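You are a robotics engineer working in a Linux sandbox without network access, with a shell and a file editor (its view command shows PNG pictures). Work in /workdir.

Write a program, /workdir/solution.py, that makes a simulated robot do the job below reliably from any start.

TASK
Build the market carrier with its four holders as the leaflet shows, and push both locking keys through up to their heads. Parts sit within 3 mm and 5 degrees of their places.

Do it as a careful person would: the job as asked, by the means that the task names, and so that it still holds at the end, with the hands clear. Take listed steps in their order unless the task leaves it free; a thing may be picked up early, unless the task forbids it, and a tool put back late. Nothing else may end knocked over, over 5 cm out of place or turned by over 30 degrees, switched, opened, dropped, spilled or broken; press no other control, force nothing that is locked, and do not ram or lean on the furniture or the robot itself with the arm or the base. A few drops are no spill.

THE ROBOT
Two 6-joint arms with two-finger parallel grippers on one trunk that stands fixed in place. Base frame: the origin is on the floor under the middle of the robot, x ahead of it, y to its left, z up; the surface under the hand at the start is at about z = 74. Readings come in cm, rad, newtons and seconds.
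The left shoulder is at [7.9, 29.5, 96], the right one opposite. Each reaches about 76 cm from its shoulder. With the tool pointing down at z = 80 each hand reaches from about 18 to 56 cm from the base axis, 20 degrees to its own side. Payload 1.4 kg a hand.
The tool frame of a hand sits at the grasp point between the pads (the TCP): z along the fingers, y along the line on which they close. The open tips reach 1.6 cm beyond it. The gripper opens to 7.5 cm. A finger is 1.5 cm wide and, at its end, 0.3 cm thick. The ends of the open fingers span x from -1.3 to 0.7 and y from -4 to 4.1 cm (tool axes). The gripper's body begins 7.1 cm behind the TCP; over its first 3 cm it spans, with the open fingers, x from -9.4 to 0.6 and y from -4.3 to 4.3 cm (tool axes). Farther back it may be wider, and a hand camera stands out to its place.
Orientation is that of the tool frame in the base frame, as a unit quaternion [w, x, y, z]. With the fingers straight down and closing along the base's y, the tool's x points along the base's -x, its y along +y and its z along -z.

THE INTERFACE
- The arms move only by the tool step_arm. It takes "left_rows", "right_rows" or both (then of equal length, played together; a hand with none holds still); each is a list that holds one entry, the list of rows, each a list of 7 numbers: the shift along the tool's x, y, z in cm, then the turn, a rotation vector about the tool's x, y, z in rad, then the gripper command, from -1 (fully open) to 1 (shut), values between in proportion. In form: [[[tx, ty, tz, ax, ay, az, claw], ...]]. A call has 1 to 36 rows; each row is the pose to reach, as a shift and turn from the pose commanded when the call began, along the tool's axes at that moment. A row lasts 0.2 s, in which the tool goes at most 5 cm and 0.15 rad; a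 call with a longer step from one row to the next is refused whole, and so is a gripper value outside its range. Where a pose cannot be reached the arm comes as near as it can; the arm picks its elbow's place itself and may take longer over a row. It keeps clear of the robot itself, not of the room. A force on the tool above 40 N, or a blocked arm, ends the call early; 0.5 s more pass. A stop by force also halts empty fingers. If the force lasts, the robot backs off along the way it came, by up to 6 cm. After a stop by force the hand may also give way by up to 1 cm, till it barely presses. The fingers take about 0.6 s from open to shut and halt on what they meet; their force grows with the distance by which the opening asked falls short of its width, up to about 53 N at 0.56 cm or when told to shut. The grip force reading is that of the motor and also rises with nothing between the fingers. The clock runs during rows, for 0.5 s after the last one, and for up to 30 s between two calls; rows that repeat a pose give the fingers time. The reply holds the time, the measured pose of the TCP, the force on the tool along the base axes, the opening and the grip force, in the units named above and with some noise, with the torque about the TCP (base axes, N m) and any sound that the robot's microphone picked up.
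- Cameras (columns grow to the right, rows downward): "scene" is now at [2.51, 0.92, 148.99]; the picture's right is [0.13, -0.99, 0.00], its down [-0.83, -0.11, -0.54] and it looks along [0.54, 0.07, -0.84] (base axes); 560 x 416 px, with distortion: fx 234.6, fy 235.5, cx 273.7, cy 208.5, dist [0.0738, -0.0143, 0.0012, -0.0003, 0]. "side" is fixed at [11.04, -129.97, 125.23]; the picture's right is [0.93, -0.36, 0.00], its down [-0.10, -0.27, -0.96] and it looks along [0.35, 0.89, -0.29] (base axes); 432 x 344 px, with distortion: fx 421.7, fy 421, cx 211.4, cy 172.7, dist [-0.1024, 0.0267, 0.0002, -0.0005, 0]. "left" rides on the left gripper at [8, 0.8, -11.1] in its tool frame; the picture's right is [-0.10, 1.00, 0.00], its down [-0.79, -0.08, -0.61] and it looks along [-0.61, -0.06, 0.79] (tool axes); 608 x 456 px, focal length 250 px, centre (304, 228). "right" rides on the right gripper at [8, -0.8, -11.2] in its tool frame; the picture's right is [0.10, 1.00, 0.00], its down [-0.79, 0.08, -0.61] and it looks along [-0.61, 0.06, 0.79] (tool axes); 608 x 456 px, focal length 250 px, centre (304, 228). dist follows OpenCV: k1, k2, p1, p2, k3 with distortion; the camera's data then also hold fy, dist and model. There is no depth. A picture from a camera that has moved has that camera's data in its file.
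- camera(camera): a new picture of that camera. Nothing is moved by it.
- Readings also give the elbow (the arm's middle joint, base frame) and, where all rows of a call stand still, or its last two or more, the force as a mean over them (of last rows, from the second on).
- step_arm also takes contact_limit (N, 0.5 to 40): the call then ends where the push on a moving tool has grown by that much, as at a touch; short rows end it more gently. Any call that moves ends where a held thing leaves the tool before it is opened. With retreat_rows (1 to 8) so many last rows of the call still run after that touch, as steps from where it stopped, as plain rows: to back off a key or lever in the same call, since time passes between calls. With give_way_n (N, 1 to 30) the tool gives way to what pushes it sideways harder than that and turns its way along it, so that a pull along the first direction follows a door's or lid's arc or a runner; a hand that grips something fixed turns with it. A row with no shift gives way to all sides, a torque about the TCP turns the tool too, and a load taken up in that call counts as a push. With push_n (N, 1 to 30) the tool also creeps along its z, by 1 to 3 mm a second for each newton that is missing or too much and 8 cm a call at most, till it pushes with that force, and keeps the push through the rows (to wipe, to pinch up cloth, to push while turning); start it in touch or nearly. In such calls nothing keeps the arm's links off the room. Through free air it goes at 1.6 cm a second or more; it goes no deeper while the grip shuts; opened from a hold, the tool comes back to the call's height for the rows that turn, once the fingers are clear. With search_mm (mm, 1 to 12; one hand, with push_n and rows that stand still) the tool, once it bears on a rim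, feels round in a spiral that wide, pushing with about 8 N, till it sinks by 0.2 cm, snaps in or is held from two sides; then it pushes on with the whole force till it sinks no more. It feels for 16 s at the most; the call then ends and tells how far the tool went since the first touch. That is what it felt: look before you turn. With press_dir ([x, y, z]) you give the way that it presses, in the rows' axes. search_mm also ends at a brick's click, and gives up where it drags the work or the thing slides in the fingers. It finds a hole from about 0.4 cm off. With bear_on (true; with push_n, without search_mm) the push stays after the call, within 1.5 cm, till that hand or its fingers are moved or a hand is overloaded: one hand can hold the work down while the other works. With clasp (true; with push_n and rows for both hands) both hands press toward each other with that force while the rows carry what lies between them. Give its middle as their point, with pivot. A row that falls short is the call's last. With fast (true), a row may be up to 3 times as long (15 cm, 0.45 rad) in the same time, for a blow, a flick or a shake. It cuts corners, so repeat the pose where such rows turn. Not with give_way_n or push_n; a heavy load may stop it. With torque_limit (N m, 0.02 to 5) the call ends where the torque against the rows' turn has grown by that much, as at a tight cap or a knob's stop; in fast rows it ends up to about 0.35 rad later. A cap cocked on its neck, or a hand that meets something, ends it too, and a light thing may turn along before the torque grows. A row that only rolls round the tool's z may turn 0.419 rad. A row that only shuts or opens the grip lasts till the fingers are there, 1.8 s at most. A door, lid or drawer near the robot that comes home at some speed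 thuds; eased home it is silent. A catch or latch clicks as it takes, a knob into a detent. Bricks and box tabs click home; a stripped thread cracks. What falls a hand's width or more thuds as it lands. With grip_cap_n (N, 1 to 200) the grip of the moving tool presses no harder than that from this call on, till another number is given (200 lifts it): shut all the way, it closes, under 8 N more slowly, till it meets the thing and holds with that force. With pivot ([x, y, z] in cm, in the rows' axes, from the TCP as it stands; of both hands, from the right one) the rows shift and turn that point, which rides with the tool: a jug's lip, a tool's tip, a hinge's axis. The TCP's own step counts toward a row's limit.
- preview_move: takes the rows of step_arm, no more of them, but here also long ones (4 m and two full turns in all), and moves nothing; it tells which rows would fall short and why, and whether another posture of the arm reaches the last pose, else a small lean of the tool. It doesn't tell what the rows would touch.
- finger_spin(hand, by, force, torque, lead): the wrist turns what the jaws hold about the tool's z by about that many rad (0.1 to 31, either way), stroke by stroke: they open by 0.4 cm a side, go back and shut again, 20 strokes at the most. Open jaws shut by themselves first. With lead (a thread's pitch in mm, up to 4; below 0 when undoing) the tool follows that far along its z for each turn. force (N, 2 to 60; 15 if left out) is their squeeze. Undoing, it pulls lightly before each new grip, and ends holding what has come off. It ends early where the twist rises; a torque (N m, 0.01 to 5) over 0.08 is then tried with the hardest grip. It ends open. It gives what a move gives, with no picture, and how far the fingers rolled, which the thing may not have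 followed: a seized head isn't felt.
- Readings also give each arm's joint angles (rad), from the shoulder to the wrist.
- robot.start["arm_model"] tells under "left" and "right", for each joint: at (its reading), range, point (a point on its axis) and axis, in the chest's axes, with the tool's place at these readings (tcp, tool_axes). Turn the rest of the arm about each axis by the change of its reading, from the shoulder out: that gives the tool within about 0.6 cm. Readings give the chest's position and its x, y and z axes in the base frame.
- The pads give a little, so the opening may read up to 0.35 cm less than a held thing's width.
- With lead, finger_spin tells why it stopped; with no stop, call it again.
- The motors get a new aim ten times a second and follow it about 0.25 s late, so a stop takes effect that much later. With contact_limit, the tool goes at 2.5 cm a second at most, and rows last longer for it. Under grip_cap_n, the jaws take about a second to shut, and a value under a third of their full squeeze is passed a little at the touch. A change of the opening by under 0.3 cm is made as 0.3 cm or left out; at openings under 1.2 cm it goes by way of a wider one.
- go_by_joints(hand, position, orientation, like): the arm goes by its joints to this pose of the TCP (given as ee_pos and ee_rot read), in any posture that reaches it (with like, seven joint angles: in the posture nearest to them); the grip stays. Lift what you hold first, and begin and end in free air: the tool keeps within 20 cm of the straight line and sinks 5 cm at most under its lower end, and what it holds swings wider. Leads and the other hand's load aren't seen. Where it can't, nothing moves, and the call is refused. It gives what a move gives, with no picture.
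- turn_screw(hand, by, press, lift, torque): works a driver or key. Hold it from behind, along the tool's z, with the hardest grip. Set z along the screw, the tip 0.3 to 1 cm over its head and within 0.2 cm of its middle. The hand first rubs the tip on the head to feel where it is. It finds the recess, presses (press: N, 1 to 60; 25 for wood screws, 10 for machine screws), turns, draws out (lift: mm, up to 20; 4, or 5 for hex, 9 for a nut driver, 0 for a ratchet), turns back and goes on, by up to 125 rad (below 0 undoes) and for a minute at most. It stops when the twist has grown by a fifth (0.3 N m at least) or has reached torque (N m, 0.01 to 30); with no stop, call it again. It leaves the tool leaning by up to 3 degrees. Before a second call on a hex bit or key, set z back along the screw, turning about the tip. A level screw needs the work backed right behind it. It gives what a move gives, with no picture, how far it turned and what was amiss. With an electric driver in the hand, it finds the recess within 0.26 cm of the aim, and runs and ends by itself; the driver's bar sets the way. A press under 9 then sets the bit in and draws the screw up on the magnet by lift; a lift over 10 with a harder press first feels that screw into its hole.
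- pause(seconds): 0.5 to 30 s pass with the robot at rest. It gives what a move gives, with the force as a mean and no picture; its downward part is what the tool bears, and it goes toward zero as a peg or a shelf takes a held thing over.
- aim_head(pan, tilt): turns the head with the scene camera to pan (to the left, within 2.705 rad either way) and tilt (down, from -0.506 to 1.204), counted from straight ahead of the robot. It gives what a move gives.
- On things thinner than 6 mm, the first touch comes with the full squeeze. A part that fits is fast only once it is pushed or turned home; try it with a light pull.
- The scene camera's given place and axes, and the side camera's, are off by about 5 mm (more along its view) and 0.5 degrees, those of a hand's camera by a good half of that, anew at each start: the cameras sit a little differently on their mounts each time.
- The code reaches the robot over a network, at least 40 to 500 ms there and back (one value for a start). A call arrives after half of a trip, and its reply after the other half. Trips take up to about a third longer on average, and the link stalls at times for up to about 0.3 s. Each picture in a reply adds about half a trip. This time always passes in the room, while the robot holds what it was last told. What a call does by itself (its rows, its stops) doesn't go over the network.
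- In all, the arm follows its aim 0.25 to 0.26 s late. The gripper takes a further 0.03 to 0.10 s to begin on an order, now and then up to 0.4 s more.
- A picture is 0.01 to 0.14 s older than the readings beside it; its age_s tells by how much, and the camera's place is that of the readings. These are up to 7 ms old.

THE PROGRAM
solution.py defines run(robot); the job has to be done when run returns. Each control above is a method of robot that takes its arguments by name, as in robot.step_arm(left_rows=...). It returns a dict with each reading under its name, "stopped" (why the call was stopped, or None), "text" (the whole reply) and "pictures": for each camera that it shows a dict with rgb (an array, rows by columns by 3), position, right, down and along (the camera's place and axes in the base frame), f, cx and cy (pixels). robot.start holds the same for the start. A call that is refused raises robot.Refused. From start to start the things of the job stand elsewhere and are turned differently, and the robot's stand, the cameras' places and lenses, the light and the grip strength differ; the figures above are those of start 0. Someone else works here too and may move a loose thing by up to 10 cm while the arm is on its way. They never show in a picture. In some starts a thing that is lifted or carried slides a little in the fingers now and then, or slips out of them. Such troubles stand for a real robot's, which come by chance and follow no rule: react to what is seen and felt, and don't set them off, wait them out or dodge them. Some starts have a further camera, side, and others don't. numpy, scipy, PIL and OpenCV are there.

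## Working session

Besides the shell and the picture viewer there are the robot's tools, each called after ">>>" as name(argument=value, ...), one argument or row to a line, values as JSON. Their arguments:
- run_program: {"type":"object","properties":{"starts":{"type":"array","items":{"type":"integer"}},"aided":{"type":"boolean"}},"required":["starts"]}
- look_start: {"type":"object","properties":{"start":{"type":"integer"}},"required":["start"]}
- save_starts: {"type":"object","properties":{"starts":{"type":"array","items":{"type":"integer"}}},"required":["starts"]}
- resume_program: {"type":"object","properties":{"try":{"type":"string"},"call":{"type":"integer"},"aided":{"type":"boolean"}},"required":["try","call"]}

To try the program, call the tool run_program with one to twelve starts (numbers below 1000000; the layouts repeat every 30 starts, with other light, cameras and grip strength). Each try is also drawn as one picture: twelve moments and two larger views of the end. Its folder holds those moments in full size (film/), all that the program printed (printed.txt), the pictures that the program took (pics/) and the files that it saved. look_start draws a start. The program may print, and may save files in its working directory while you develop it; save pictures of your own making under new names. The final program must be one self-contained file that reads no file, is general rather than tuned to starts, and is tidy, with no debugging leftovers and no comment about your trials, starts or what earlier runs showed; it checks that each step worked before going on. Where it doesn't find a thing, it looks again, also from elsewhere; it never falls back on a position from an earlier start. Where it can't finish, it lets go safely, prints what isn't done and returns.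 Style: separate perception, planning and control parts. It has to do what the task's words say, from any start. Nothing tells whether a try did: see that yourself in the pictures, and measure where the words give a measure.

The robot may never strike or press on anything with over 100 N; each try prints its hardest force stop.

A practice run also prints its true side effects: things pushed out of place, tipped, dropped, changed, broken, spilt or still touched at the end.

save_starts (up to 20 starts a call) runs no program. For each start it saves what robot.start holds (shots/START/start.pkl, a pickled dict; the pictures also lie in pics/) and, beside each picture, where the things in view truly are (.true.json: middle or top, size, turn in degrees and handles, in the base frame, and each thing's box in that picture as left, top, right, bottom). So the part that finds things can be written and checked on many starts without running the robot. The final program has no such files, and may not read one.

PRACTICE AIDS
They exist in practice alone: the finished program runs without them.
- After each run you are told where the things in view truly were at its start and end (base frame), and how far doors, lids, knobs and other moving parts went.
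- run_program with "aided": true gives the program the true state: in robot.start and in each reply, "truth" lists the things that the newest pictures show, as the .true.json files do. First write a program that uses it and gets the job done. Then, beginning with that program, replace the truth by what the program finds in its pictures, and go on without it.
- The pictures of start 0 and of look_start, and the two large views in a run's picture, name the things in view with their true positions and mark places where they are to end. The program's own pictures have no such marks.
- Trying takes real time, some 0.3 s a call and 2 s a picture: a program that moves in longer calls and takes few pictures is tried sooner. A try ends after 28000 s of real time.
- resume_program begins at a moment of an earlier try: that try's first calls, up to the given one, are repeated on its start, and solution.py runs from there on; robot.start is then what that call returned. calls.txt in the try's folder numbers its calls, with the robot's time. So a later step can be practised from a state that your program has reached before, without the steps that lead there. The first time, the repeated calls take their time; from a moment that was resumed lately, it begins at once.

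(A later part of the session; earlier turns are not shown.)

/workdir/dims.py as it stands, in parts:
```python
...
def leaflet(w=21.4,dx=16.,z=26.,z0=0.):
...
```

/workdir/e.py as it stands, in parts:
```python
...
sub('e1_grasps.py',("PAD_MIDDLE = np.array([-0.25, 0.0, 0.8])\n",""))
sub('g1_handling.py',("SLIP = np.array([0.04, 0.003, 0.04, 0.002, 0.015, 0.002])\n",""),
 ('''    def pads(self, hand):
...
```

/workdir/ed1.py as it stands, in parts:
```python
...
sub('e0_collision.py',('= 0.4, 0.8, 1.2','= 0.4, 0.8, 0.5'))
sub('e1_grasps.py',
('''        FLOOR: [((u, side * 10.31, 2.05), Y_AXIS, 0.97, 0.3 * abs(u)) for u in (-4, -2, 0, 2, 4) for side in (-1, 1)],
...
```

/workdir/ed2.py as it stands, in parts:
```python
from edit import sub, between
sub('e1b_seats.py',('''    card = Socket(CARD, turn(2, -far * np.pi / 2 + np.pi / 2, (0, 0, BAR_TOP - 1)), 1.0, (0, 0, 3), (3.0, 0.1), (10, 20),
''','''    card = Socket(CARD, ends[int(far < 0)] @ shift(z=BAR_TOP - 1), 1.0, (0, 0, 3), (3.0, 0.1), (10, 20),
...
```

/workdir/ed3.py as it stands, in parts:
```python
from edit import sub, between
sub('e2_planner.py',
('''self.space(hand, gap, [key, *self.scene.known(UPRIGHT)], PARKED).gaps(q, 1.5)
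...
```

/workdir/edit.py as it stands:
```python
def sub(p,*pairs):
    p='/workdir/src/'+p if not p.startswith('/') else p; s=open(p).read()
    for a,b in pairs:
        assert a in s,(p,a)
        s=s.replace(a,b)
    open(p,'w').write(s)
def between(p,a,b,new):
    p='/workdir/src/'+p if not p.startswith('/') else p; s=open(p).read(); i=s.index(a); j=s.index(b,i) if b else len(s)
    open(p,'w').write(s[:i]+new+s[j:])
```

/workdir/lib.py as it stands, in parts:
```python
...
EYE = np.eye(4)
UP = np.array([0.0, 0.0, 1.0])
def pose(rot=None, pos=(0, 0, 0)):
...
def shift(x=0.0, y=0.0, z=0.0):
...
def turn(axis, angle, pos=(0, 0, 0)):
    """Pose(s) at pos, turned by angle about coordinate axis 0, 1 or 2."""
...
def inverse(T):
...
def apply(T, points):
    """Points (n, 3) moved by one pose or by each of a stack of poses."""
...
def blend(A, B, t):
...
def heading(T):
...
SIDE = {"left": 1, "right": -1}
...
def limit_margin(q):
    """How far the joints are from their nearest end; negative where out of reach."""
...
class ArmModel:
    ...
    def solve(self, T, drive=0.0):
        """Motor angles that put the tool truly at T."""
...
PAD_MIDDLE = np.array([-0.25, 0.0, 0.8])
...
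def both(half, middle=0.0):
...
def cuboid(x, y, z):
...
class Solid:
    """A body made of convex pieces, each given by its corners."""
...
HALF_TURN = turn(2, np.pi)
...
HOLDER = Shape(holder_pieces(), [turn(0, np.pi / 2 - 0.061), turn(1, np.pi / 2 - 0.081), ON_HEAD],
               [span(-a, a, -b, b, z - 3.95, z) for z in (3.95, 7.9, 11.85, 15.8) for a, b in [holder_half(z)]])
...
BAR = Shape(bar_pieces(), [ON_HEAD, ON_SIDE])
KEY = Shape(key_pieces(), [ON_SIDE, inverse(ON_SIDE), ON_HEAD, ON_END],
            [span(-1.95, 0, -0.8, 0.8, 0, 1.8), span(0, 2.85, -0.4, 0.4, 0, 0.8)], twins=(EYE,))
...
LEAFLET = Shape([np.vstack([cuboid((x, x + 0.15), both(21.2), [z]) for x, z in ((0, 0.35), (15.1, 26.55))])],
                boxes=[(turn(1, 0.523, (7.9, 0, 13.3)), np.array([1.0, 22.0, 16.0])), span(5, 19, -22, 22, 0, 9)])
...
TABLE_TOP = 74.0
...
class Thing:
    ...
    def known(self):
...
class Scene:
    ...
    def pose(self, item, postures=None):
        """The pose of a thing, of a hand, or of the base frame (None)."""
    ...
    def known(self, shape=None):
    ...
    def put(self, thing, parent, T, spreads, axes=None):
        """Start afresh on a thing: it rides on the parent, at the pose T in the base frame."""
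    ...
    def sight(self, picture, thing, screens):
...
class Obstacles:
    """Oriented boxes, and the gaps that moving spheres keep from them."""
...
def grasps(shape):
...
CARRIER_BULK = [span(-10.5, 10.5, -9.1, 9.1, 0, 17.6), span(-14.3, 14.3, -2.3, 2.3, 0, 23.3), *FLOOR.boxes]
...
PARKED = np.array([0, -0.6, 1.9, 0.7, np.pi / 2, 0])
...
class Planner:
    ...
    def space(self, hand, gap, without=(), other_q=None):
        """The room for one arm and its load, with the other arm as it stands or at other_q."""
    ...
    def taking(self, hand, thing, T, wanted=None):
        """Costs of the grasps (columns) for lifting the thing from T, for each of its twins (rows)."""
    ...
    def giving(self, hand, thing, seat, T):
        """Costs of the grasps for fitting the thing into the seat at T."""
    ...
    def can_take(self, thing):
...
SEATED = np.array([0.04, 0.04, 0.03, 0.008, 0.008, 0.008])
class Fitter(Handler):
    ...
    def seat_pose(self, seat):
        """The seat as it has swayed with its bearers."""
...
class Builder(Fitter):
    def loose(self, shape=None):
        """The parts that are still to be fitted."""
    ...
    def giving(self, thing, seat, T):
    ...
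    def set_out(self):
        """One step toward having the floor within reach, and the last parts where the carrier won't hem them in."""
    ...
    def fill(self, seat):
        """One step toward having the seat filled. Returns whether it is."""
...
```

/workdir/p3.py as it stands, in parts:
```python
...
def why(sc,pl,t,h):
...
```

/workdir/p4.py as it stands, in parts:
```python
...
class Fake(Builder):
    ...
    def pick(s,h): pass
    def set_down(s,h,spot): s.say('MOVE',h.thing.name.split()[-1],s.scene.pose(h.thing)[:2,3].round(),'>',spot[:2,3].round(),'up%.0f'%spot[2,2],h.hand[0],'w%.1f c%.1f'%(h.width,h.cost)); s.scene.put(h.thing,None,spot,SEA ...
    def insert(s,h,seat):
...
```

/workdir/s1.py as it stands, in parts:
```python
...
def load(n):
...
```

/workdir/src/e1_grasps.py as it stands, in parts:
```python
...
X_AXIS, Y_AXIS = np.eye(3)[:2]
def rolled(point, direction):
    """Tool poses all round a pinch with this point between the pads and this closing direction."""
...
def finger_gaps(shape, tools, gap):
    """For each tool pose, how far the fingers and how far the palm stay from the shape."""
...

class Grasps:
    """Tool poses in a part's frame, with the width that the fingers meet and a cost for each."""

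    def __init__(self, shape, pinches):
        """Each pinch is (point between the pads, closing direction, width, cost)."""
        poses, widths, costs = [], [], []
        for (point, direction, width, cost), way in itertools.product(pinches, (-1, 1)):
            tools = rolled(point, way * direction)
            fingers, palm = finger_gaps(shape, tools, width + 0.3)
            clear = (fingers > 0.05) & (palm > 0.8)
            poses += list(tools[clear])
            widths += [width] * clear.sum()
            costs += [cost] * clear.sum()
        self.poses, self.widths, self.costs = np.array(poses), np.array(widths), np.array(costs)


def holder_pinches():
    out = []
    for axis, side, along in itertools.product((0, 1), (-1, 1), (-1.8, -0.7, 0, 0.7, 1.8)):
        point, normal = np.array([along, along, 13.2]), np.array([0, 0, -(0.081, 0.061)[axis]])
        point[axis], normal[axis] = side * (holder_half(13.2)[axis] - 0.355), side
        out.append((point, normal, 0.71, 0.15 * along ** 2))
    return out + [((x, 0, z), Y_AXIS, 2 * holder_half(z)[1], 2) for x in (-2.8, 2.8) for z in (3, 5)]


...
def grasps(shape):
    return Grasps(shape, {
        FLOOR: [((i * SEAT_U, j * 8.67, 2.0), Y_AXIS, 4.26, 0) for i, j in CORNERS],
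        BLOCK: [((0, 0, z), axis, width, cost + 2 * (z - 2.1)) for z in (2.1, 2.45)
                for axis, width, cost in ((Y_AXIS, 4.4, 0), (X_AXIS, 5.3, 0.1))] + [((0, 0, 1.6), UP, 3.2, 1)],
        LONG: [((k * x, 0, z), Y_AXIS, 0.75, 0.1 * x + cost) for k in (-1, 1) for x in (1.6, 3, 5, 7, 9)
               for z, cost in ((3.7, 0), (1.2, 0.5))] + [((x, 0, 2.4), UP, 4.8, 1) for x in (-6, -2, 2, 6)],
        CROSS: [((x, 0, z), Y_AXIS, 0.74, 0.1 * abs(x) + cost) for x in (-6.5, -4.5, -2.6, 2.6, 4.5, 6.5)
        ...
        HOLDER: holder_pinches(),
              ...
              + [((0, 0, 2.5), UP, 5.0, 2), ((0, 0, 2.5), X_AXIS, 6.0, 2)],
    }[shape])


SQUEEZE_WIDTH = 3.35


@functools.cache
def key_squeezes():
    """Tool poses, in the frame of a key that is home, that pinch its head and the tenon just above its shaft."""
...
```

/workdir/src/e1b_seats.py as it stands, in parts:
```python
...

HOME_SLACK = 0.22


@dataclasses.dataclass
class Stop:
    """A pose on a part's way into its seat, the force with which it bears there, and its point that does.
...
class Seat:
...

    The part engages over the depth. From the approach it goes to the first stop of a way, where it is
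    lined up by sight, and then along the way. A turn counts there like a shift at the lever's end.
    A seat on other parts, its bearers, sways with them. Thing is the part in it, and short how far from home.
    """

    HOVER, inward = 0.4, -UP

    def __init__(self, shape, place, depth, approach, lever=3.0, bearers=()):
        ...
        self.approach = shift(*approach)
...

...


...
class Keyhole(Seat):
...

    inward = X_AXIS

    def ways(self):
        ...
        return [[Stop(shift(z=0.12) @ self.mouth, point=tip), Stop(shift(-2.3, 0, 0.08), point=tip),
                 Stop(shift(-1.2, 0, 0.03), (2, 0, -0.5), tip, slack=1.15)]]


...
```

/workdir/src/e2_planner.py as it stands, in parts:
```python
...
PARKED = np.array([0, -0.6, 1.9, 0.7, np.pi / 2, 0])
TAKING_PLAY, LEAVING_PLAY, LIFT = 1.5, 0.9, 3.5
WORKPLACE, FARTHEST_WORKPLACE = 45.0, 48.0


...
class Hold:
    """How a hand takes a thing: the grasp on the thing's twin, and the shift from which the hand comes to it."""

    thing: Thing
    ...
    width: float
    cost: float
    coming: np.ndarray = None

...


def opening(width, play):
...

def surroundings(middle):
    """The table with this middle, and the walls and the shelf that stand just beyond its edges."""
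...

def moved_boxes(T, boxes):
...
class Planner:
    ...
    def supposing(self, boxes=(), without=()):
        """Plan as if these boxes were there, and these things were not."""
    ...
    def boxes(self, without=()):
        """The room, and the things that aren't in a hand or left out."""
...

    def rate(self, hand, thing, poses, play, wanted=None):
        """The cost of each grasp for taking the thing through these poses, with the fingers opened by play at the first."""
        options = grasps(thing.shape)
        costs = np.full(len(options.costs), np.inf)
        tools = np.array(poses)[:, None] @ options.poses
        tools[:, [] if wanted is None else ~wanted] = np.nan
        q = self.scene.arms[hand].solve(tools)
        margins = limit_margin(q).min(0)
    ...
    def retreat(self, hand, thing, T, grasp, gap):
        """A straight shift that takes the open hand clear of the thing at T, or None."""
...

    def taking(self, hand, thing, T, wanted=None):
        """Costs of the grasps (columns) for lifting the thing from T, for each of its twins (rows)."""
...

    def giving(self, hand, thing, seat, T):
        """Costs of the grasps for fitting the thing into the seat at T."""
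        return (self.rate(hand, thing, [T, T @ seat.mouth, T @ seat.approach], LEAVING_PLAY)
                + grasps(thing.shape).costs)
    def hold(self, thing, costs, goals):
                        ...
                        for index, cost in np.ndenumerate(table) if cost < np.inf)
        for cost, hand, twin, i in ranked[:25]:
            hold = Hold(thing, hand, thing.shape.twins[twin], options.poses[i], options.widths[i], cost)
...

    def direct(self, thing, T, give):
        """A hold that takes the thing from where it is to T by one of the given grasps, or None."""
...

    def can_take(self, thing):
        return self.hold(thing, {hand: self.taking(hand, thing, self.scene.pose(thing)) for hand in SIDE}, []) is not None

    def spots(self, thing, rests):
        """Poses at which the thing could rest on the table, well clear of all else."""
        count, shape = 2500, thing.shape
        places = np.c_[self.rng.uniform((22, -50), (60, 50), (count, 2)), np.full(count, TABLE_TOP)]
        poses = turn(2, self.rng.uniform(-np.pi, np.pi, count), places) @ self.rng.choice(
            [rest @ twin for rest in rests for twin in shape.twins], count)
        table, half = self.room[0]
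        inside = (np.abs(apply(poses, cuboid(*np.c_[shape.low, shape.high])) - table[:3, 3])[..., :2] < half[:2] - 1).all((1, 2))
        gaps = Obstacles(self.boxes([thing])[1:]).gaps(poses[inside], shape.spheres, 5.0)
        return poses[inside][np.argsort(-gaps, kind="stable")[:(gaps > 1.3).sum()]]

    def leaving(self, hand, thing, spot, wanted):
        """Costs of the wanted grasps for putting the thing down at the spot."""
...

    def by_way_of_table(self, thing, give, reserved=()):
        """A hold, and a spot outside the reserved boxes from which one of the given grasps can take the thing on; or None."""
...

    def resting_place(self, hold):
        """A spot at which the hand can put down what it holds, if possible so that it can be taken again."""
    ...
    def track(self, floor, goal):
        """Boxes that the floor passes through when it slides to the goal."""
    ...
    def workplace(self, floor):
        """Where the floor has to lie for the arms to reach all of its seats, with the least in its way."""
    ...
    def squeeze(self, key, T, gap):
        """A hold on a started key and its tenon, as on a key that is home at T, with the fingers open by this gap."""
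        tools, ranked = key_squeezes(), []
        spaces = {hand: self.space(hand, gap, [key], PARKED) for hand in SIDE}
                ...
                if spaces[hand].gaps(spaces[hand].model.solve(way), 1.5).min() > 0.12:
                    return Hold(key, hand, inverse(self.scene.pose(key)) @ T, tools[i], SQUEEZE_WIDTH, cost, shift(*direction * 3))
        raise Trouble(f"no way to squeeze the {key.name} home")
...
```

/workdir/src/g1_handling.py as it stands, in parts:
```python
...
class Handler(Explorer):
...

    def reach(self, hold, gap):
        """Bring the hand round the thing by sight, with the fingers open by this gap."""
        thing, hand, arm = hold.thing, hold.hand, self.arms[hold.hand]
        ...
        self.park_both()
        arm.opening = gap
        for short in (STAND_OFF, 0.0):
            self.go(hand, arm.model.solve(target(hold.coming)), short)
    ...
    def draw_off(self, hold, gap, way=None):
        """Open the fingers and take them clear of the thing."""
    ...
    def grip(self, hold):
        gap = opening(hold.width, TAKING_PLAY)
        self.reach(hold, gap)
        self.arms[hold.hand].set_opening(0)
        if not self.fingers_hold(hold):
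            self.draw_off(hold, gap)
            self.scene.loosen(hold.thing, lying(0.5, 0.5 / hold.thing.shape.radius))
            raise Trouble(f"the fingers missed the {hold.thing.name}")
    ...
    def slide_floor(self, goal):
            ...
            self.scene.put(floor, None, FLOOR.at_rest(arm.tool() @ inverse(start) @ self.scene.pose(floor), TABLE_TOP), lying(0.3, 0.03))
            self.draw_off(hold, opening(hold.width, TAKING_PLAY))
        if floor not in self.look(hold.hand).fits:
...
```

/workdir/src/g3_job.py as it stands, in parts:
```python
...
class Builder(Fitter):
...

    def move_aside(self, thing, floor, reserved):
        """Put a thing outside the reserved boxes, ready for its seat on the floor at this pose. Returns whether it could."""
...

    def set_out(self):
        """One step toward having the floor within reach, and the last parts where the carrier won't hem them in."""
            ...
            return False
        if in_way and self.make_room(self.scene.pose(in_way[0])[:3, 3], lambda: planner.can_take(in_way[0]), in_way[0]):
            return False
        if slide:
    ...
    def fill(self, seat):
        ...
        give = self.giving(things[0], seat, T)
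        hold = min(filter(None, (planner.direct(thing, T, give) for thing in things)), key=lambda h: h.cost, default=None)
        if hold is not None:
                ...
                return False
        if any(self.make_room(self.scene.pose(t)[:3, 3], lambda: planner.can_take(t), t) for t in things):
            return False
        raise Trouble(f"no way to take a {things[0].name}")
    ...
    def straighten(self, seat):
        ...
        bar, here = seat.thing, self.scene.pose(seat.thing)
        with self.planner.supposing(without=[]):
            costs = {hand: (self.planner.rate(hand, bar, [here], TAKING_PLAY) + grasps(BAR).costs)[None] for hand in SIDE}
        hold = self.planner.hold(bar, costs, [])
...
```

```bash
cd /workdir && cat > p5.py <<'EOF'
from p4 import *
from p3 import why
for n in sys.argv[1:]:
    x=Fake(int(n))
    try:
        for _ in range(12):
            if x.set_out(): break
        for seat in x.seats:
            for _ in range(6):
                if x.fill(seat): break
    except Trouble as e:
        t=x.loose(seat.shape)[0]; G=grasps(t.shape); T=x.seat_pose(seat); give=x.giving(t,seat,T)
        print(n,e,'can_take',x.planner.can_take(t))
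        for h in SIDE:
            tk=x.planner.taking(h,t,x.scene.pose(t)); print('  ',h,'take',(tk<np.inf).sum(),'give',(give[h]<np.inf).sum())
            for i in np.argsort(give[h])[:4]:
                if give[h][i]<np.inf: print('      give %.1f'%give[h][i],apply(G.poses[i],PAD_MIDDLE).round(1),G.widths[i],'z',G.poses[i,:3,2].round(1),'x',G.poses[i,:3,0].round(1))
        why(x.scene,x.planner,t,'left' if x.scene.pose(t)[1,3]>0 else 'right')
EOF
python3 p5.py 0 2 3 > v/o1.txt 2>&1 & python3 p5.py 12 14 > v/o2.txt 2>&1; wait; cat v/o1.txt v/o2.txt
```

```text
0 no way to take a locking key can_take True
   left take 0 give 0
   right take 14 give 14
      give 1.2 [-1.4  0.   1.4] 1.6 z [-0.7  0.  -0.7] x [ 0.7  0.  -0.7]
      give 1.2 [-1.4  0.   1.4] 1.6 z [-0.9  0.  -0.5] x [ 0.5  0.  -0.9]
      give 1.3 [-1.   0.   1.4] 1.6 z [-0.9  0.  -0.5] x [ 0.5  0.  -0.9]
      give 1.3 [-1.   0.   1.4] 1.6 z [-0.7  0.  -0.7] x [ 0.7  0.  -0.7]
locking key [ 36. -25.] 72 right
     w1.6 z[ 0.2  0.7 -0.7] x[-0.2 -0.7 -0.7] m0.65 
     w1.6 z[ 0.2  0.7 -0.7] x[-0.2 -0.7 -0.7] m0.64 
     w1.6 z[ 0.2  0.5 -0.9] x[0.3 0.8 0.5] m0.49 
2 no way to take a locking key can_take False
   left take 0 give 20
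      give 1.2 [-1.4  0.   1.4] 1.6 z [-0.5  0.  -0.9] x [ 0.9  0.  -0.5]
      give 1.2 [-1.4  0.   1.4] 1.6 z [-0.7  0.  -0.7] x [ 0.7  0.  -0.7]
      give 1.3 [-1.4  0.   1.4] 1.6 z [-0.5  0.  -0.9] x [-0.9  0.   0.5]
      give 1.3 [-1.4  0.   1.1] 1.6 z [-0.3  0.  -1. ] x [-1.   0.   0.3]
   right take 0 give 1
      give 1.3 [-1.   0.   1.4] 1.6 z [ 0.7  0.  -0.7] x [-0.7  0.  -0.7]
locking key [19. 14.] -51 left
     w1.6 z[-0.2  0.2 -1. ] x[-0.6  0.8  0.3] m0.80 lo-0.1 rb-1.8
     w1.6 z[-0.2  0.2 -1. ] x[-0.6  0.8  0.3] m0.80 lo-0.1 rb-1.8
     w1.6 z[-0.2  0.2 -1. ] x[-0.6  0.8  0.3] m0.78 rb-2.1
3 no way to take a locking key can_take True
   left take 0 give 0
   right take 8 give 10
      give 1.1 [-1.4  0.   1.4] 1.6 z [-0.7  0.  -0.7] x [ 0.7  0.  -0.7]
      give 1.1 [-1.4  0.   1.4] 1.6 z [-0.9  0.  -0.5] x [ 0.5  0.  -0.9]
      give 1.1 [-1.   0.   1.4] 1.6 z [-0.7  0.  -0.7] x [ 0.7  0.  -0.7]
      give 1.1 [-1.   0.   1.4] 1.6 z [-0.9  0.  -0.5] x [ 0.5  0.  -0.9]
locking key [ 29. -19.] -39 right
     w1.6 z[-0.  0. -1.] x[-0.8  0.6  0. ] m0.69 
     w1.6 z[-0.  0. -1.] x[-0.8  0.6  0. ] m0.69 
     w1.6 z[-0.  0. -1.] x[-0.8  0.6  0. ] m0.68 
12 no way to take a locking key can_take False
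   left take 0 give 2
      give 1.3 [-1.4  0.   1.4] 1.6 z [ 0.5  0.  -0.9] x [-0.9  0.  -0.5]
      give 1.5 [-1.   0.   1.4] 1.6 z [ 0.5  0.  -0.9] x [-0.9  0.  -0.5]
   right take 0 give 6
      give 1.0 [-1.4  0.   1.4] 1.6 z [-0.7  0.  -0.7] x [ 0.7  0.  -0.7]
      give 1.1 [-1.4  0.   1.4] 1.6 z [-0.9  0.  -0.5] x [ 0.5  0.  -0.9]
      give 1.1 [-1.   0.   1.4] 1.6 z [-0.9  0.  -0.5] x [ 0.5  0.  -0.9]
      give 1.1 [-1.   0.   1.4] 1.6 z [-0.7  0.  -0.7] x [ 0.7  0.  -0.7]
locking key [ 22. -12.] -52 right
     w1.6 z[-0. -0. -1.] x[-0.6  0.8 -0. ] m0.44 rb-0.9
     w1.6 z[-0. -0. -1.] x[-0.6  0.8 -0. ] m0.42 rb-0.9
     w1.6 z[-0.3  0.4 -0.9] x[ 0.5 -0.7 -0.5] m0.50 rb-1.0
14 no way to take a holder can_take False
   left take 0 give 39
      give 0.2 [ 4.2  0.  13.2] 0.71 z [-0.1 -0.5 -0.9] x [-0.   0.9 -0.5]
      give 0.3 [ 0.   3.5 13.2] 0.71 z [-0.7 -0.  -0.7] x [ 0.7 -0.  -0.7]
      give 0.3 [ 0.   3.5 13.2] 0.71 z [-0.5 -0.1 -0.9] x [ 0.9 -0.  -0.5]
      give 0.3 [ 4.2 -0.7 13.2] 0.71 z [-0.1 -0.7 -0.7] x [-0.1  0.7 -0.7]
   right take 0 give 12
      give 0.3 [ 0.   3.5 13.2] 0.71 z [ 0.5 -0.1 -0.9] x [-0.9 -0.  -0.5]
      give 0.4 [-0.7  3.5 13.2] 0.71 z [ 0.5 -0.1 -0.9] x [-0.9 -0.  -0.5]
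      give 0.4 [ 0.7  3.5 13.2] 0.71 z [ 0.5 -0.1 -0.9] x [-0.9 -0.  -0.5]
      give 0.5 [ 4.2 -0.7 13.2] 0.71 z [-0.1 -0.7 -0.7] x [-0.1  0.7 -0.7]
holder [77. 41.] 51 left
     w0.7 z[ 0.8 -0.6 -0.3] x[-0.2  0.2 -1. ] m0.32 lo-0.1
     w0.7 z[ 0.8 -0.6 -0.3] x[-0.2  0.2 -1. ] m0.32 lo-0.1
     w6.8 z[0.6 0.8 0. ] x[ 0.  0. -1.] m0.27 pt-7.0
```

```bash
cd /workdir && ls shots | tr '\n' ' '; python3 - <<'EOF'
import json,glob,collections
print(json.load(open('shots/0/pics/000_scene.true.json'))[:2] if isinstance(json.load(open('shots/0/pics/000_scene.true.json')),list) else str(json.load(open('shots/0/pics/000_scene.true.json')))[:900])
for d in sorted(glob.glob('shots/*'),key=lambda s:int(s.split('/')[1])):
    seen={}
    for f in glob.glob(d+'/pics/*.true.json'):
        j=json.load(open(f)); j=j if isinstance(j,list) else j.get('things')
        for t in j: seen[(t['name'],tuple(t['centre']))]=t
    c=collections.Counter(n.split()[-1][:3] for n,_ in seen)
    print(d[6:],len(seen),end='; ')
print(c)
EOF
```

```text
0 1 12 13 14 15 16 17 19 2 20 21 22 23 24 25 26 28 29 3 4 40 41 5 6 7 8 9 {'time_s': 0.0, 'things': [{'name': 'carrier floor', 'centre': [58.6, -2.7, 74.9], 'size': [27.4, 21.6, 1.8], 'yaw': -90.0, 'tilt': 0, 'foot_top_z': [74.0, 75.8], 'box': [263, 168, 338, 222]}, {'name': 'long divider', 'centre': [55.4, -25.8, 77.4], 'size': [21.2, 0.8, 4.8], 'yaw': -7.0, 'tilt': 0, 'foot_top_z': [75.0, 79.8], 'box': [361, 219, 367, 230]}, {'name': 'long divider', 'centre': [54.8, -30.0, 77.4], 'size': [21.2, 0.8, 4.8], 'yaw': -7.0, 'tilt': 0, 'foot_top_z': [75.0, 79.8]}, {'name': 'long divider', 'centre': [54.3, -34.2, 77.4], 'size': [21.2, 0.8, 4.8], 'yaw': -7.0, 'tilt': 0, 'foot_top_z': [75.0, 79.8], 'box': [387, 182, 394, 236]}, {'name': 'cross divider', 'centre':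 [53.7, -38.3, 77.0], 'size': [21.4, 0.8, 4.0], 'yaw': -7.0, 'tilt': 0, 'foot_top_z': [75.0, 79.0], 'box': [399, 185, 407, 239]}, {'name': 'carrier upright', 'centre': [70.7, -43.1, 85.3], 'size': [1.4, 4.6, 2
0 16; 1 16; 2 16; 3 16; 4 16; 5 16; 6 16; 7 16; 8 16; 9 16; 12 16; 13 16; 14 16; 15 16; 16 16; 17 16; 19 16; 20 16; 21 16; 22 16; 23 16; 24 16; 25 16; 26 16; 28 16; 29 16; 40 16; 41 16; Counter({'div': 4, 'hol': 3, 'upr': 2, 'key': 2, 'blo': 2, 'flo': 1, 'bar': 1, 'car': 1})
```

```bash
cd /workdir && cat > ed4.py <<'EOF'
from edit import sub, between
between('e1_grasps.py','class Grasps:','def holder_pinches','''def pinched(shape, pinches):
    """Yields (tool, width, cost) for pinches given as (point between the pads, closing direction, width, cost)."""
    for (point, direction, width, cost), way in itertools.product(pinches, (-1, 1)):
        tools = rolled(point, way * direction)
        fingers, palm = finger_gaps(shape, tools, width + 0.3)
        yield from ((tool, width, cost) for tool in tools[(fingers > 0.05) & (palm > 0.8)])


@functools.cache
def over_shaft(middle, width):
    """Tool poses in a key's frame that close along it, as low as its shaft can still pass under a finger."""
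    shaft, out = Solid([cuboid((0, 6), both(0.4), (0, 0.8)), cuboid(both(9), both(1.7), (-1.6, 0.1))]), []
    for tool in np.vstack([rolled((middle, 0, 1.4), way * X_AXIS) for way in (-1, 1)]):
        raised = turn(2, np.zeros(30), np.outer(np.arange(30) * 0.04, UP)) @ tool
        fingers, palm = finger_gaps(shaft, raised, width)
        clear = (fingers > 0.3) & (palm > 0.8)
        if clear.any() and tool[2, 2] < -0.1:
            out.append(raised[clear.argmax()])
    return np.array(out)


class Grasps:
    """Tool poses in a part's frame, with the width that the fingers meet and a cost for each."""

    def __init__(self, entries):
        self.poses, self.widths, self.costs = map(np.array, zip(*entries))


''')
between('e1_grasps.py','''

SQUEEZE_WIDTH = 3.35''',None,'')
sub('e1_grasps.py',('''    return Grasps(shape, {
''','''    lengthwise = [(tool, 1.95, 0.3) for tool in over_shaft(-0.975, 1.95)] if shape is KEY else []
    return Grasps([*lengthwise, *pinched(shape, {
'''),('    }[shape])','    }[shape])])'))
sub('e1b_seats.py',('''    HOVER, inward = 0.4, -UP
''','''    HOVER, inward, last = 0.4, -UP, EYE
'''),('''    inward = X_AXIS
''','''    inward, last = X_AXIS, shift(-1.2, 0, 0.03)
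'''),('Stop(shift(-1.2, 0, 0.03), (2, 0, -0.5), tip, slack=1.15)','Stop(self.last, (2, 0, -0.5), tip, slack=1.3)'),
('''lined up by sight, and then along the way.''','''lined up by sight, and then along the way to its last pose.'''),
('''HOME_SLACK = 0.22
''','''HOME_SLACK = 0.22
SQUEEZE_WIDTH = 3.35
'''))
sub('e2_planner.py',('tools, ranked = key_squeezes(), []','tools, ranked = over_shaft(-0.275, SQUEEZE_WIDTH), []'),
('[T, T @ seat.mouth, T @ seat.approach]','[T @ seat.last, T @ seat.mouth, T @ seat.approach]'))
sub('g3_job.py',('planner.direct(thing, T, give)','planner.direct(thing, T @ seat.last, give)'))
EOF
python3 ed4.py && python3 cat.py && cat > p6.py <<'EOF'
from p4 import *
for fx,fy,yaw in [(x,y,a) for x in (48,51,54,58) for y,a in ((-5,83),(7,95))]:
    x=Fake(12); sc=x.scene
    F=turn(2,np.radians(yaw),(fx,fy,74)); sc.put(x.floor,None,F,SEATED)
    x.planner.room=surroundings(np.array([fx+8,fy-1]))+moved_boxes(shift(fx+16.5,fy,74),LEAFLET.boxes)
    for t in sc.things[1:]: sc.put(t,None,shift(200,0,0),SEATED)
    out=[]
    for seat in x.seats:
        t=x.loose(seat.shape)[0]; T=x.seat_pose(seat); g=x.giving(t,seat,T)
        out.append('%s %.1f/%d'%(t.name.split()[-1][:2],min(c.min() for c in g.values()),sum((c<9).sum() for c in g.values())))
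        sc.put(t,x.floor,T,SEATED); seat.thing=t
    print(fx,fy,' '.join(out))
EOF
python3 p6.py
```

```text
48 -5 bl 1.2/15 bl 1.4/10 bl 0.7/25 bl 0.8/27 di 0.5/35 di 0.4/84 di 0.4/102 di 0.5/34 ho 0.2/44 ho 0.3/17 ho 0.2/78 ho 0.2/44 up 0.7/51 up 0.7/55 ba 0.6/58 ke 1.0/14 ke 1.0/14 ca 0.5/22
48 7 bl 1.3/9 bl 0.9/17 bl 0.8/24 bl 0.7/23 di 0.5/37 di 0.4/86 di 0.4/101 di 0.5/33 ho 0.2/38 ho 0.3/36 ho 0.2/74 ho 0.2/49 up 0.7/54 up 0.6/55 ba 0.6/57 ke 1.0/19 ke 1.0/11 ca 0.5/25
51 -5 bl 1.3/13 bl 1.4/4 bl 0.7/20 bl 1.1/21 di 0.7/22 di 0.4/76 di 0.4/99 di 0.5/29 ho 0.2/25 ho 0.3/5 ho 0.2/68 ho 0.3/42 up 0.7/40 up 0.7/54 ba 0.6/36 ke 1.1/7 ke 1.0/13 ca 0.5/17
51 7 bl 1.4/6 bl 1.3/14 bl 1.2/18 bl 0.7/21 di 0.7/19 di 0.4/79 di 0.4/98 di 0.5/28 ho 0.3/23 ho 0.3/23 ho 0.2/70 ho 0.2/40 up 0.7/49 up 0.7/46 ba 0.6/48 ke 1.0/12 ke 1.1/4 ca 0.6/21
54 -5 bl 1.4/8 bl 1.4/2 bl 0.8/19 bl 1.3/21 di 1.9/4 di 0.4/57 di 0.4/97 di 0.5/21 ho 0.2/21 ho 0.4/2 ho 0.2/55 ho 0.3/38 up 0.8/24 up 0.7/49 ba 0.6/29 ke 1.1/3 ke 1.0/10 ca 0.8/12
54 7 bl 1.4/2 bl 1.4/8 bl 1.3/20 bl 0.8/21 di inf/0 di 0.4/65 di 0.4/95 di 0.5/24 ho 0.3/15 ho 0.3/17 ho 0.2/58 ho 0.2/37 up 0.7/42 up 0.7/38 ba 0.7/22 ke 1.0/11 ke 1.7/2 ca 0.9/9
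58 -5 bl 1.4/3 bl 1.6/2 bl 1.2/13 bl 1.4/11 di inf/0 di 0.5/30 di 0.4/85 di 0.5/16 ho 0.3/8 ho inf/0 ho 0.2/46 ho 0.3/27 up 0.8/10 up 0.7/43 ba 1.6/15 ke 1.6/3 ke 1.2/3 ca 1.5/8
58 7 bl 1.6/2 bl 1.4/2 bl 1.3/11 bl 1.0/17 di inf/0 di 0.5/34 di 0.4/86 di 0.5/17 ho 0.3/4 ho 0.3/5 ho 0.2/46 ho 0.3/34 up 0.7/27 up 0.8/12 ba 1.6/6 ke 1.1/2 ke inf/0 ca 2.4/7
```

```bash
cd /workdir && cat > ed5.py <<'EOF'
from edit import sub, between
sub('e2_planner.py',
('''TAKING_PLAY, LEAVING_PLAY, LIFT = 1.5, 0.9, 3.5
''','''TAKING_PLAY, LEAVING_PLAY, LIFT = 1.5, 0.9, 3.5
TWISTS = (0.0, -0.2, 0.2, -0.4, 0.4)
'''),('= 45.0, 48.0','= 45.0, 49.0'),
('''    """How a hand takes a thing: the grasp on the thing's twin, and the shift from which the hand comes to it."""
''','''    """How a hand takes a thing: the grasp on the thing's twin, the fingers' gap, and the shift that the hand comes from."""
'''),
('''    cost: float
    coming''','''    gap: float
    cost: float
    coming'''),
('''def surroundings(middle):''','''def twisted(tools, angle):
    """Tool poses turned about the plumb line through their pads."""
    pads = turn(2, np.zeros(tools.shape[:-2]), apply(tools, PAD_MIDDLE))
    return pads @ turn(2, angle) @ inverse(pads) @ tools


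def surroundings(middle):'''),
('''poses, play, wanted=None):''','''poses, play, wanted=None, twist=0.0):'''),
('''        tools = np.array(poses)[:, None] @ options.poses
''','''        tools = twisted(np.array(poses)[:, None] @ options.poses, twist)
'''),
('SQUEEZE_WIDTH, cost, shift(*direction * 3))','SQUEEZE_WIDTH, gap, cost, shift(*direction * 3))'))
between('e2_planner.py','    def taking(self','    def giving','''    def taking(self, hand, thing, T, wanted=None, twists=TWISTS[:1]):
        """Costs of the grasps (columns) for lifting the thing from T, for each twist and twin (rows).

        With a twist the fingers come askew, and turn the thing into line as they shut.
        """
        return np.array([10 * abs(twist) + self.rate(hand, thing, [T @ twin, shift(z=LIFT) @ T @ twin],
                                                     TAKING_PLAY + 3 * abs(twist), wanted, twist)
                         for twist in twists for twin in thing.shape.twins])

    def any_taking(self, thing):
        """Costs {hand: table} for lifting the thing from where it is, askew if there is no other way; or None."""
        for twists in (TWISTS[:1], TWISTS):
            costs = {hand: self.taking(hand, thing, self.scene.pose(thing), None, twists) + grasps(thing.shape).costs for hand in SIDE}
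            if self.hold(thing, costs, []):
                return costs
        return None

''')
between('e2_planner.py','        for cost, hand, twin, i in ranked[:25]:','    def direct','''        for cost, hand, row, i in ranked[:25]:
            twist, twin = list(itertools.product(TWISTS, thing.shape.twins))[row]
            grasp, width = options.poses[i], options.widths[i]
            twin = inverse(T) @ twisted(T @ twin @ grasp, twist) @ inverse(grasp)
            hold = Hold(thing, hand, twin, grasp, width, opening(width, TAKING_PLAY + 3 * abs(twist)), cost)
            hold.coming = self.retreat(hand, thing, T, twin @ grasp, hold.gap)
            if hold.coming is not None and all(
                    self.retreat(hand, thing, goal, grasp, opening(width, LEAVING_PLAY)) is not None for goal in goals):
                return hold
        return None

''')
between('e2_planner.py','    def can_take(self','    def leaving','''    def can_take(self, thing):
        return self.any_taking(thing) is not None

    def spots(self, thing, rests):
        """Poses at which the thing could rest on the table, well clear of all else; many lie square to the robot."""
        count, shape = 8000, thing.shape
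        places = np.c_[self.rng.uniform((23, -50), (58, 50), (count, 2)), np.full(count, TABLE_TOP)]
        headings = self.rng.integers(4, size=count) * np.pi / 2 + self.rng.normal(size=count) * self.rng.choice((0.1, 1), count)
        poses = turn(2, headings, places) @ self.rng.choice([rest @ twin for rest in rests for twin in shape.twins], count)
        table, half = self.room[0]
        inside = (np.abs(apply(poses, cuboid(*np.c_[shape.low, shape.high])) - table[:3, 3])[..., :2] < half[:2] - 1).all((1, 2))
        gaps = Obstacles(self.boxes([thing])[1:]).gaps(poses[inside], shape.spheres, 3.0)
        return poses[inside][np.argsort(-gaps, kind="stable")[:(gaps > 1.3).sum()]]

''')
between('e2_planner.py','    def by_way_of_table','    def resting_place','''    def by_way_of_table(self, thing, give, reserved=(), harmless=lambda: True):
        """A hold, and a spot from which one of the given grasps can take the thing on; or None.

        The spot lies outside the reserved boxes, and harmless() is true with the thing there.
        """
        take, found = self.any_taking(thing), []
        if take is None:
            return None
        with self.supposing(reserved):
            spots = self.spots(thing, thing.shape.stable)
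        for spot in spots[:800]:
            costs = {hand: table + self.leaving(hand, thing, spot, table.min(0) < np.inf) for hand, table in take.items()}
            if min(table.min() for table in costs.values()) == np.inf:
                continue
            with self.supposing(reserved):
                onward = min((table + self.taking(hand, thing, spot, table < np.inf)).min() for hand, table in give.items())
            hold = self.hold(thing, costs, [spot]) if onward < np.inf else None
            with self.supposing(moved_boxes(spot, thing.shape.boxes), [thing]):
                if hold and harmless():
                    found.append((hold.cost + 1.5 * onward, onward < 5, hold, spot))
            if sum(ready for _, ready, *_ in found) >= 8 or len(found) >= 60:
                break
        return min(found, key=lambda item: item[0])[2:] if found else None

''')
sub('e2_planner.py',('''        options = grasps(thing.shape)
        costs = np.full(len(options.costs), np.inf)
''','''        options = grasps(thing.shape)
        costs = np.full(len(options.costs), np.inf)
        if wanted is not None and not wanted.any():
            return costs
'''))
sub('g1_handling.py',('''    def reach(self, hold, gap):
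        """Bring the hand round the thing by sight, with the fingers open by this gap."""''','''    def reach(self, hold):
        """Bring the open hand round the thing by sight."""'''),('arm.opening = gap\n','arm.opening = hold.gap\n'),
('''        gap = opening(hold.width, TAKING_PLAY)
        self.reach(hold, gap)
''','''        self.reach(hold)
'''),('''            self.draw_off(hold, gap)
            self.scene''','''            self.draw_off(hold, hold.gap)
            self.scene'''),('self.draw_off(hold, opening(hold.width, TAKING_PLAY))','self.draw_off(hold, hold.gap)'))
sub('g2_fitting.py',('self.reach(hold, gap)','self.reach(hold)'))
between('g3_job.py','    def move_aside','    def set_out','''    def move_aside(self, thing, floor, reserved=(), harmless=lambda: True):
        """Put a thing by, ready for its seat on the floor at this pose. Returns whether that could be done."""
        seat = next(seat for seat in self.seats if seat.shape is thing.shape and seat.thing is None)
        with self.planner.supposing(without=self.loose()):
            give = {hand: np.minimum(costs, 6) for hand, costs in self.giving(thing, seat, floor @ seat.place).items()}
        plan = self.planner.by_way_of_table(thing, give, [*reserved, *moved_boxes(floor, CARRIER_BULK)], harmless)
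        if plan:
            self.pick(plan[0])
            self.set_down(*plan)
        return plan is not None

    def blockers(self, place, works, wanted):
        """A few things near the place whose absence lets works() come true, none of them needless."""
        def works_without(things):
            with self.planner.supposing(without=things):
                return works()

        things = sorted((t for t in self.loose() if t.parent is None and t not in wanted),
                        key=lambda t: np.linalg.norm((self.scene.pose(t)[:3, 3] - place)[:2]) - t.shape.high[2])[:7]
        if not works_without(things):
            return []
        for thing in things[::-1]:
            rest = [t for t in things if t is not thing]
            things = rest if works_without(rest) else things
        return things

    def make_room(self, place, works, wanted=()):
        """Move one of the things that keep works() from being true. Returns whether that could be done."""
        things, floor = self.blockers(place, works, wanted), self.planner.workplace(self.floor)

        def harmless():
            with self.planner.supposing(without=things):
                return works()

        return (any(self.move_aside(thing, floor, self.planner.track(self.floor, floor), harmless) for thing in things)
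                or (len(wanted) < 2 and any(self.free(thing, wanted) for thing in things)))

    def free(self, thing, others=()):
        """Move one of the things that keep the hands from this one."""
        return self.make_room(self.scene.pose(thing)[:3, 3], lambda: self.planner.can_take(thing), [thing, *others])

''')
sub('g3_job.py',('''        if in_way and self.make_room(self.scene.pose(in_way[0])[:3, 3], lambda: planner.can_take(in_way[0]), in_way[0]):
''','''        if any(self.free(thing) for thing in in_way):
'''),('''        if any(self.make_room(self.scene.pose(t)[:3, 3], lambda: planner.can_take(t), t) for t in things):
''','''        if any(self.free(thing) for thing in things):
'''),('''        with self.planner.supposing(without=[]):
            costs''','''        costs'''),('self.draw_off(hold, opening(hold.width, TAKING_PLAY))','self.draw_off(hold, hold.gap)'))
EOF
python3 ed5.py && python3 cat.py && sed -i "s/'w%.1f c%.1f'%(h.width,h.cost)/'w%.1f c%.1f'%(h.width,h.cost)+(' tw' if abs(abs(h.twin[0,0])-1)>.01 else '')/" p4.py && { (time python3 p4.py 0 2 3 9) > v/o1.txt 2>&1 & (time python3 p4.py 12 14 20 26) > v/o2.txt 2>&1; wait; cat v/o1.txt v/o2.txt | grep -v '^user\|^sys\|^$'; }
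```

```text
0 [59. -3.] MOVE key [ 36. -15.] > [ 36. -48.] up1 r w1.9 c0.9; MOVE key [35.  4.] > [37. 44.] up1 l w1.9 c0.8; SLIDE [47. -6.] None; blor1.5; blol1.7; blol1.6; blol1.8; divr0.9; divr0.6; divr0.6; divr0.9; holl0.7; holl0.5; holl0.5; MOVE holder [73. 37.] > [54. 17.] up1 l w0.7 c1.1; holl0.4; uprr1.1; uprr1.0; TROUBLE no way to take a handle bar
2 [41.  8.] MOVE key [19. 14.] > [ 31. -41.] up1 r w1.6 c5.6 tw; blol1.7; blol1.6; blol2.5; MOVE block [69. 43.] > [25. 50.] up1 l w5.3 c3.4 tw; blol1.5; divl0.8; divr0.7; divr0.7; divr1.1; holl0.5; holl0.5; holl0.5; holl0.5; uprr1.8; uprr1.0; barl1.8; MOVE key [ 31. -41.] > [24. -5.] up1 r w1.9 c1.0; keyl1.4; sql0.6; MOVE key [19. 22.] > [24. 15.] up1 l w1.9 c5.0 tw; keyr1.5; sqr0.7; carl0.8
3 [52.  1.] MOVE bar [37.  3.] > [28. -0.] up1 l w3.4 c1.2; SLIDE [45. -0.] l0.3; blol1.7; blol1.5; blol1.6; MOVE holder [45. 41.] > [38. 49.] up1 l w0.7 c0.5; MOVE block [50. 52.] > [29. 36.] up1 l w5.3 c4.8 tw; blol1.0; divr1.1; divr0.8; divr0.8; divr0.9; holl0.5; holl0.5; holl0.5; holl0.5; uprr1.2; uprr1.0; barr2.6; MOVE key [28. 17.] > [38. 42.] up1 l w1.6 c1.1; keyl1.4; sql0.6; MOVE key [ 29. -19.] > [ 35. -48.] up1 r w1.6 c1.4; keyr1.8; sqr0.6; carr1.1
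9 [52.  8.] MOVE bar [36.  6.] > [ 41. -45.] up1 r w3.4 c2.0; SLIDE [45.  6.] l0.3; blol1.6; blol1.3; blol1.5; blol1.9; divl1.6; divr0.6; divr0.6; divr1.0; holl0.5; holl0.5; holl0.4; holl0.5; uprl1.3; uprr1.0; barr1.8; MOVE key [29.  3.] > [37. 34.] up1 l w1.9 c1.1; keyl1.4; sql0.6; keyl2.1; sqr0.7; carr0.9
real	0m27.154s
12 [45.  6.] blol1.6; blol1.2; blol1.2; blol2.2; divl0.8; divr0.7; divr0.7; divr1.0; holl0.5; holl0.5; holl0.4; holl0.6; uprr1.4; uprr1.0; barl2.6; keyl1.5; sql0.6; MOVE key [ 22. -12.] > [28. 42.] up1 l w1.9 c1.1; keyl1.6; sqr0.7; carl0.8
14 [56. -4.] MOVE bar [41. -4.] > [57. 44.] up1 l w3.4 c1.5; MOVE key [ 35. -10.] > [34. 46.] up1 l w1.9 c0.9; SLIDE [45. -2.] r0.3; blol1.7; blol1.6; blol1.6; MOVE holder [52. 19.] > [40. 21.] up1 l w0.7 c0.5; MOVE block [67. 17.] > [40. 37.] up1 l w5.3 c5.0 tw; blol1.1; divr0.7; divr0.6; divr0.6; divr0.9; holr0.5; holl0.6; holl0.6; TROUBLE no way to take a holder
20 [56.  7.] MOVE bar [40.  7.] > [ 54. -42.] up1 r w3.4 c1.4; MOVE key [35. 11.] > [42. 42.] up1 l w1.9 c0.9; SLIDE [45.  4.] l0.3; blol1.6; blol1.2; blol1.6; MOVE holder [66. 29.] > [40. 28.] up1 l w0.7 c0.7; MOVE block [63. 39.] > [36. 47.] up1 l w4.4 c1.4; blol1.4; divr0.9; divr0.6; divr0.6; divr0.9; holl0.5; holl0.5; holl0.5; MOVE holder [66. 49.] > [55. 37.] up1 l w0.7 c0.5; holl0.5; uprr1.3; uprr0.9; barr1.6; keyl1.4; sql0.6; keyl1.6; sqr0.7; carr0.9
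26 [46.  3.] blol1.6; blol1.7; MOVE block [34. 31.] > [24. 37.] up1 l w4.4 c3.2 tw; blol1.3; MOVE holder [35. 53.] > [50. 47.] up1 l w0.7 c0.5; blol1.8; divr0.9; divr0.7; divr0.7; divr1.0; holl0.5; holl0.5; holl0.5; holl0.6; uprr1.3; uprr0.9; barl2.6; keyl1.3; sql0.6; keyr1.8; sqr0.7; carl0.9
real	0m20.237s
```

```bash
cd /workdir && cat > p7.py <<'EOF'
from p4 import *
from p3 import why
x=Fake(0); x.set_out(); x.set_out(); pl=x.planner; sc=x.scene
print([(t.name.split()[-1][:3],*sc.pose(t)[:2,3].round().astype(int).tolist()) for t in sc.things if t.parent is None], x.stock.table.round())
bar=sc.known(BAR)[0]; goal=pl.workplace(x.floor); print('take',pl.can_take(bar),goal[:2,3])
with pl.supposing(pl.track(x.floor,goal)+moved_boxes(goal,CARRIER_BULK)):
    sp=pl.spots(bar,BAR.stable); print(len(sp),[(*s[:2,3].round().tolist(),round(np.degrees(heading(s))),round(s[2,2])) for s in sp[:14]])
costs={hand:pl.rate(hand,x.floor,blend(sc.pose(x.floor),goal,np.linspace(0,1,4)),TAKING_PLAY)[None] for hand in SIDE}
print({h:(c<np.inf).sum() for h,c in costs.items()})
x=Fake(14); sc=x.scene; pl=x.planner
t=min(sc.known(HOLDER),key=lambda t:-sc.pose(t)[0,3]); print(sc.pose(t)[:3,3],x.stock.table,x.stock.leaflet[:2,3])
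for o in sc.known(HOLDER):
    if o is not t: print(sc.pose(o)[:2,3]); sc.put(o,None,shift(200),SEATED)
G=grasps(HOLDER); m=sc.arms['left']
for tw in TWISTS+(-.6,.6):
    tools=twisted(sc.pose(t)@G.poses,tw); tools=np.vstack([tools,twisted(sc.pose(t)@HALF_TURN@G.poses,tw)]); q=m.solve(tools); ok=limit_margin(q)>.03
    sp=pl.space('left',3,[t],PARKED); g=sp.gaps(q[ok]) if ok.any() else np.zeros(0); q2=m.solve(shift(z=3.5)@tools)
    print(tw,ok.sum(),[(round(a,1),round(b,2),round(c,2),w) for a,b,c,w in sorted(zip(g.tolist(),limit_margin(q[ok]).tolist(),limit_margin(q2[ok]).tolist(),np.r_[G.widths,G.widths][ok].round(1).tolist()),reverse=True)[:3]])
EOF
python3 p7.py
```

```text
[('flo', 59, -3), ('rac', 54, -39), ('hol', 64, 21), ('hol', 73, 37), ('hol', 49, 18), ('hol', 50, 32), ('upr', 71, -43), ('upr', 51, -51), ('bar', 42, -5), ('blo', 35, 13), ('blo', 46, 46), ('blo', 37, 23), ('blo', 38, 36), ('key', 36, -48), ('key', 37, 44)] [65. -3.]
take True [47.   -6.34]
6 [(33.0, -22.0, 89, 0), (33.0, -7.0, -90, 0), (32.0, -19.0, -89, 0), (32.0, -26.0, 94, 0), (56.0, 42.0, -171, 0), (42.0, 27.0, 89, 0)]
{'left': np.int64(0), 'right': np.int64(0)}
[76.6  41.28 73.99] [64.69 -4.35] [71.25 -5.85]
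[51.96 18.68]
[54.   32.82]
[72.34 26.04]
0.0 6 [(-0.1, 0.32, 0.27, 0.7), (-0.1, 0.32, 0.27, 0.7), (-7.0, 0.27, 0.39, 6.8)]
-0.2 10 [(4.0, 0.06, -1.0, 0.7), (4.0, 0.06, -1.0, 0.7), (-7.0, 0.59, 0.66, 6.8)]
0.2 6 [(4.0, 0.14, -1.0, 0.7), (4.0, 0.14, -1.0, 0.7), (3.3, 0.28, 0.14, 0.7)]
-0.4 10 [(3.3, 0.34, 0.22, 0.7), (3.3, 0.34, 0.22, 0.7), (-7.0, 0.52, 0.56, 6.8)]
0.4 6 [(4.0, 0.79, 0.77, 0.7), (4.0, 0.79, 0.77, 0.7), (4.0, 0.5, 0.41, 0.7)]
-0.6 12 [(2.2, 0.41, 0.32, 0.7), (2.2, 0.41, 0.32, 0.7), (-7.0, 0.47, 0.51, 6.8)]
0.6 6 [(4.0, 0.87, 0.85, 0.7), (4.0, 0.87, 0.85, 0.7), (4.0, 0.59, 0.51, 0.7)]
```

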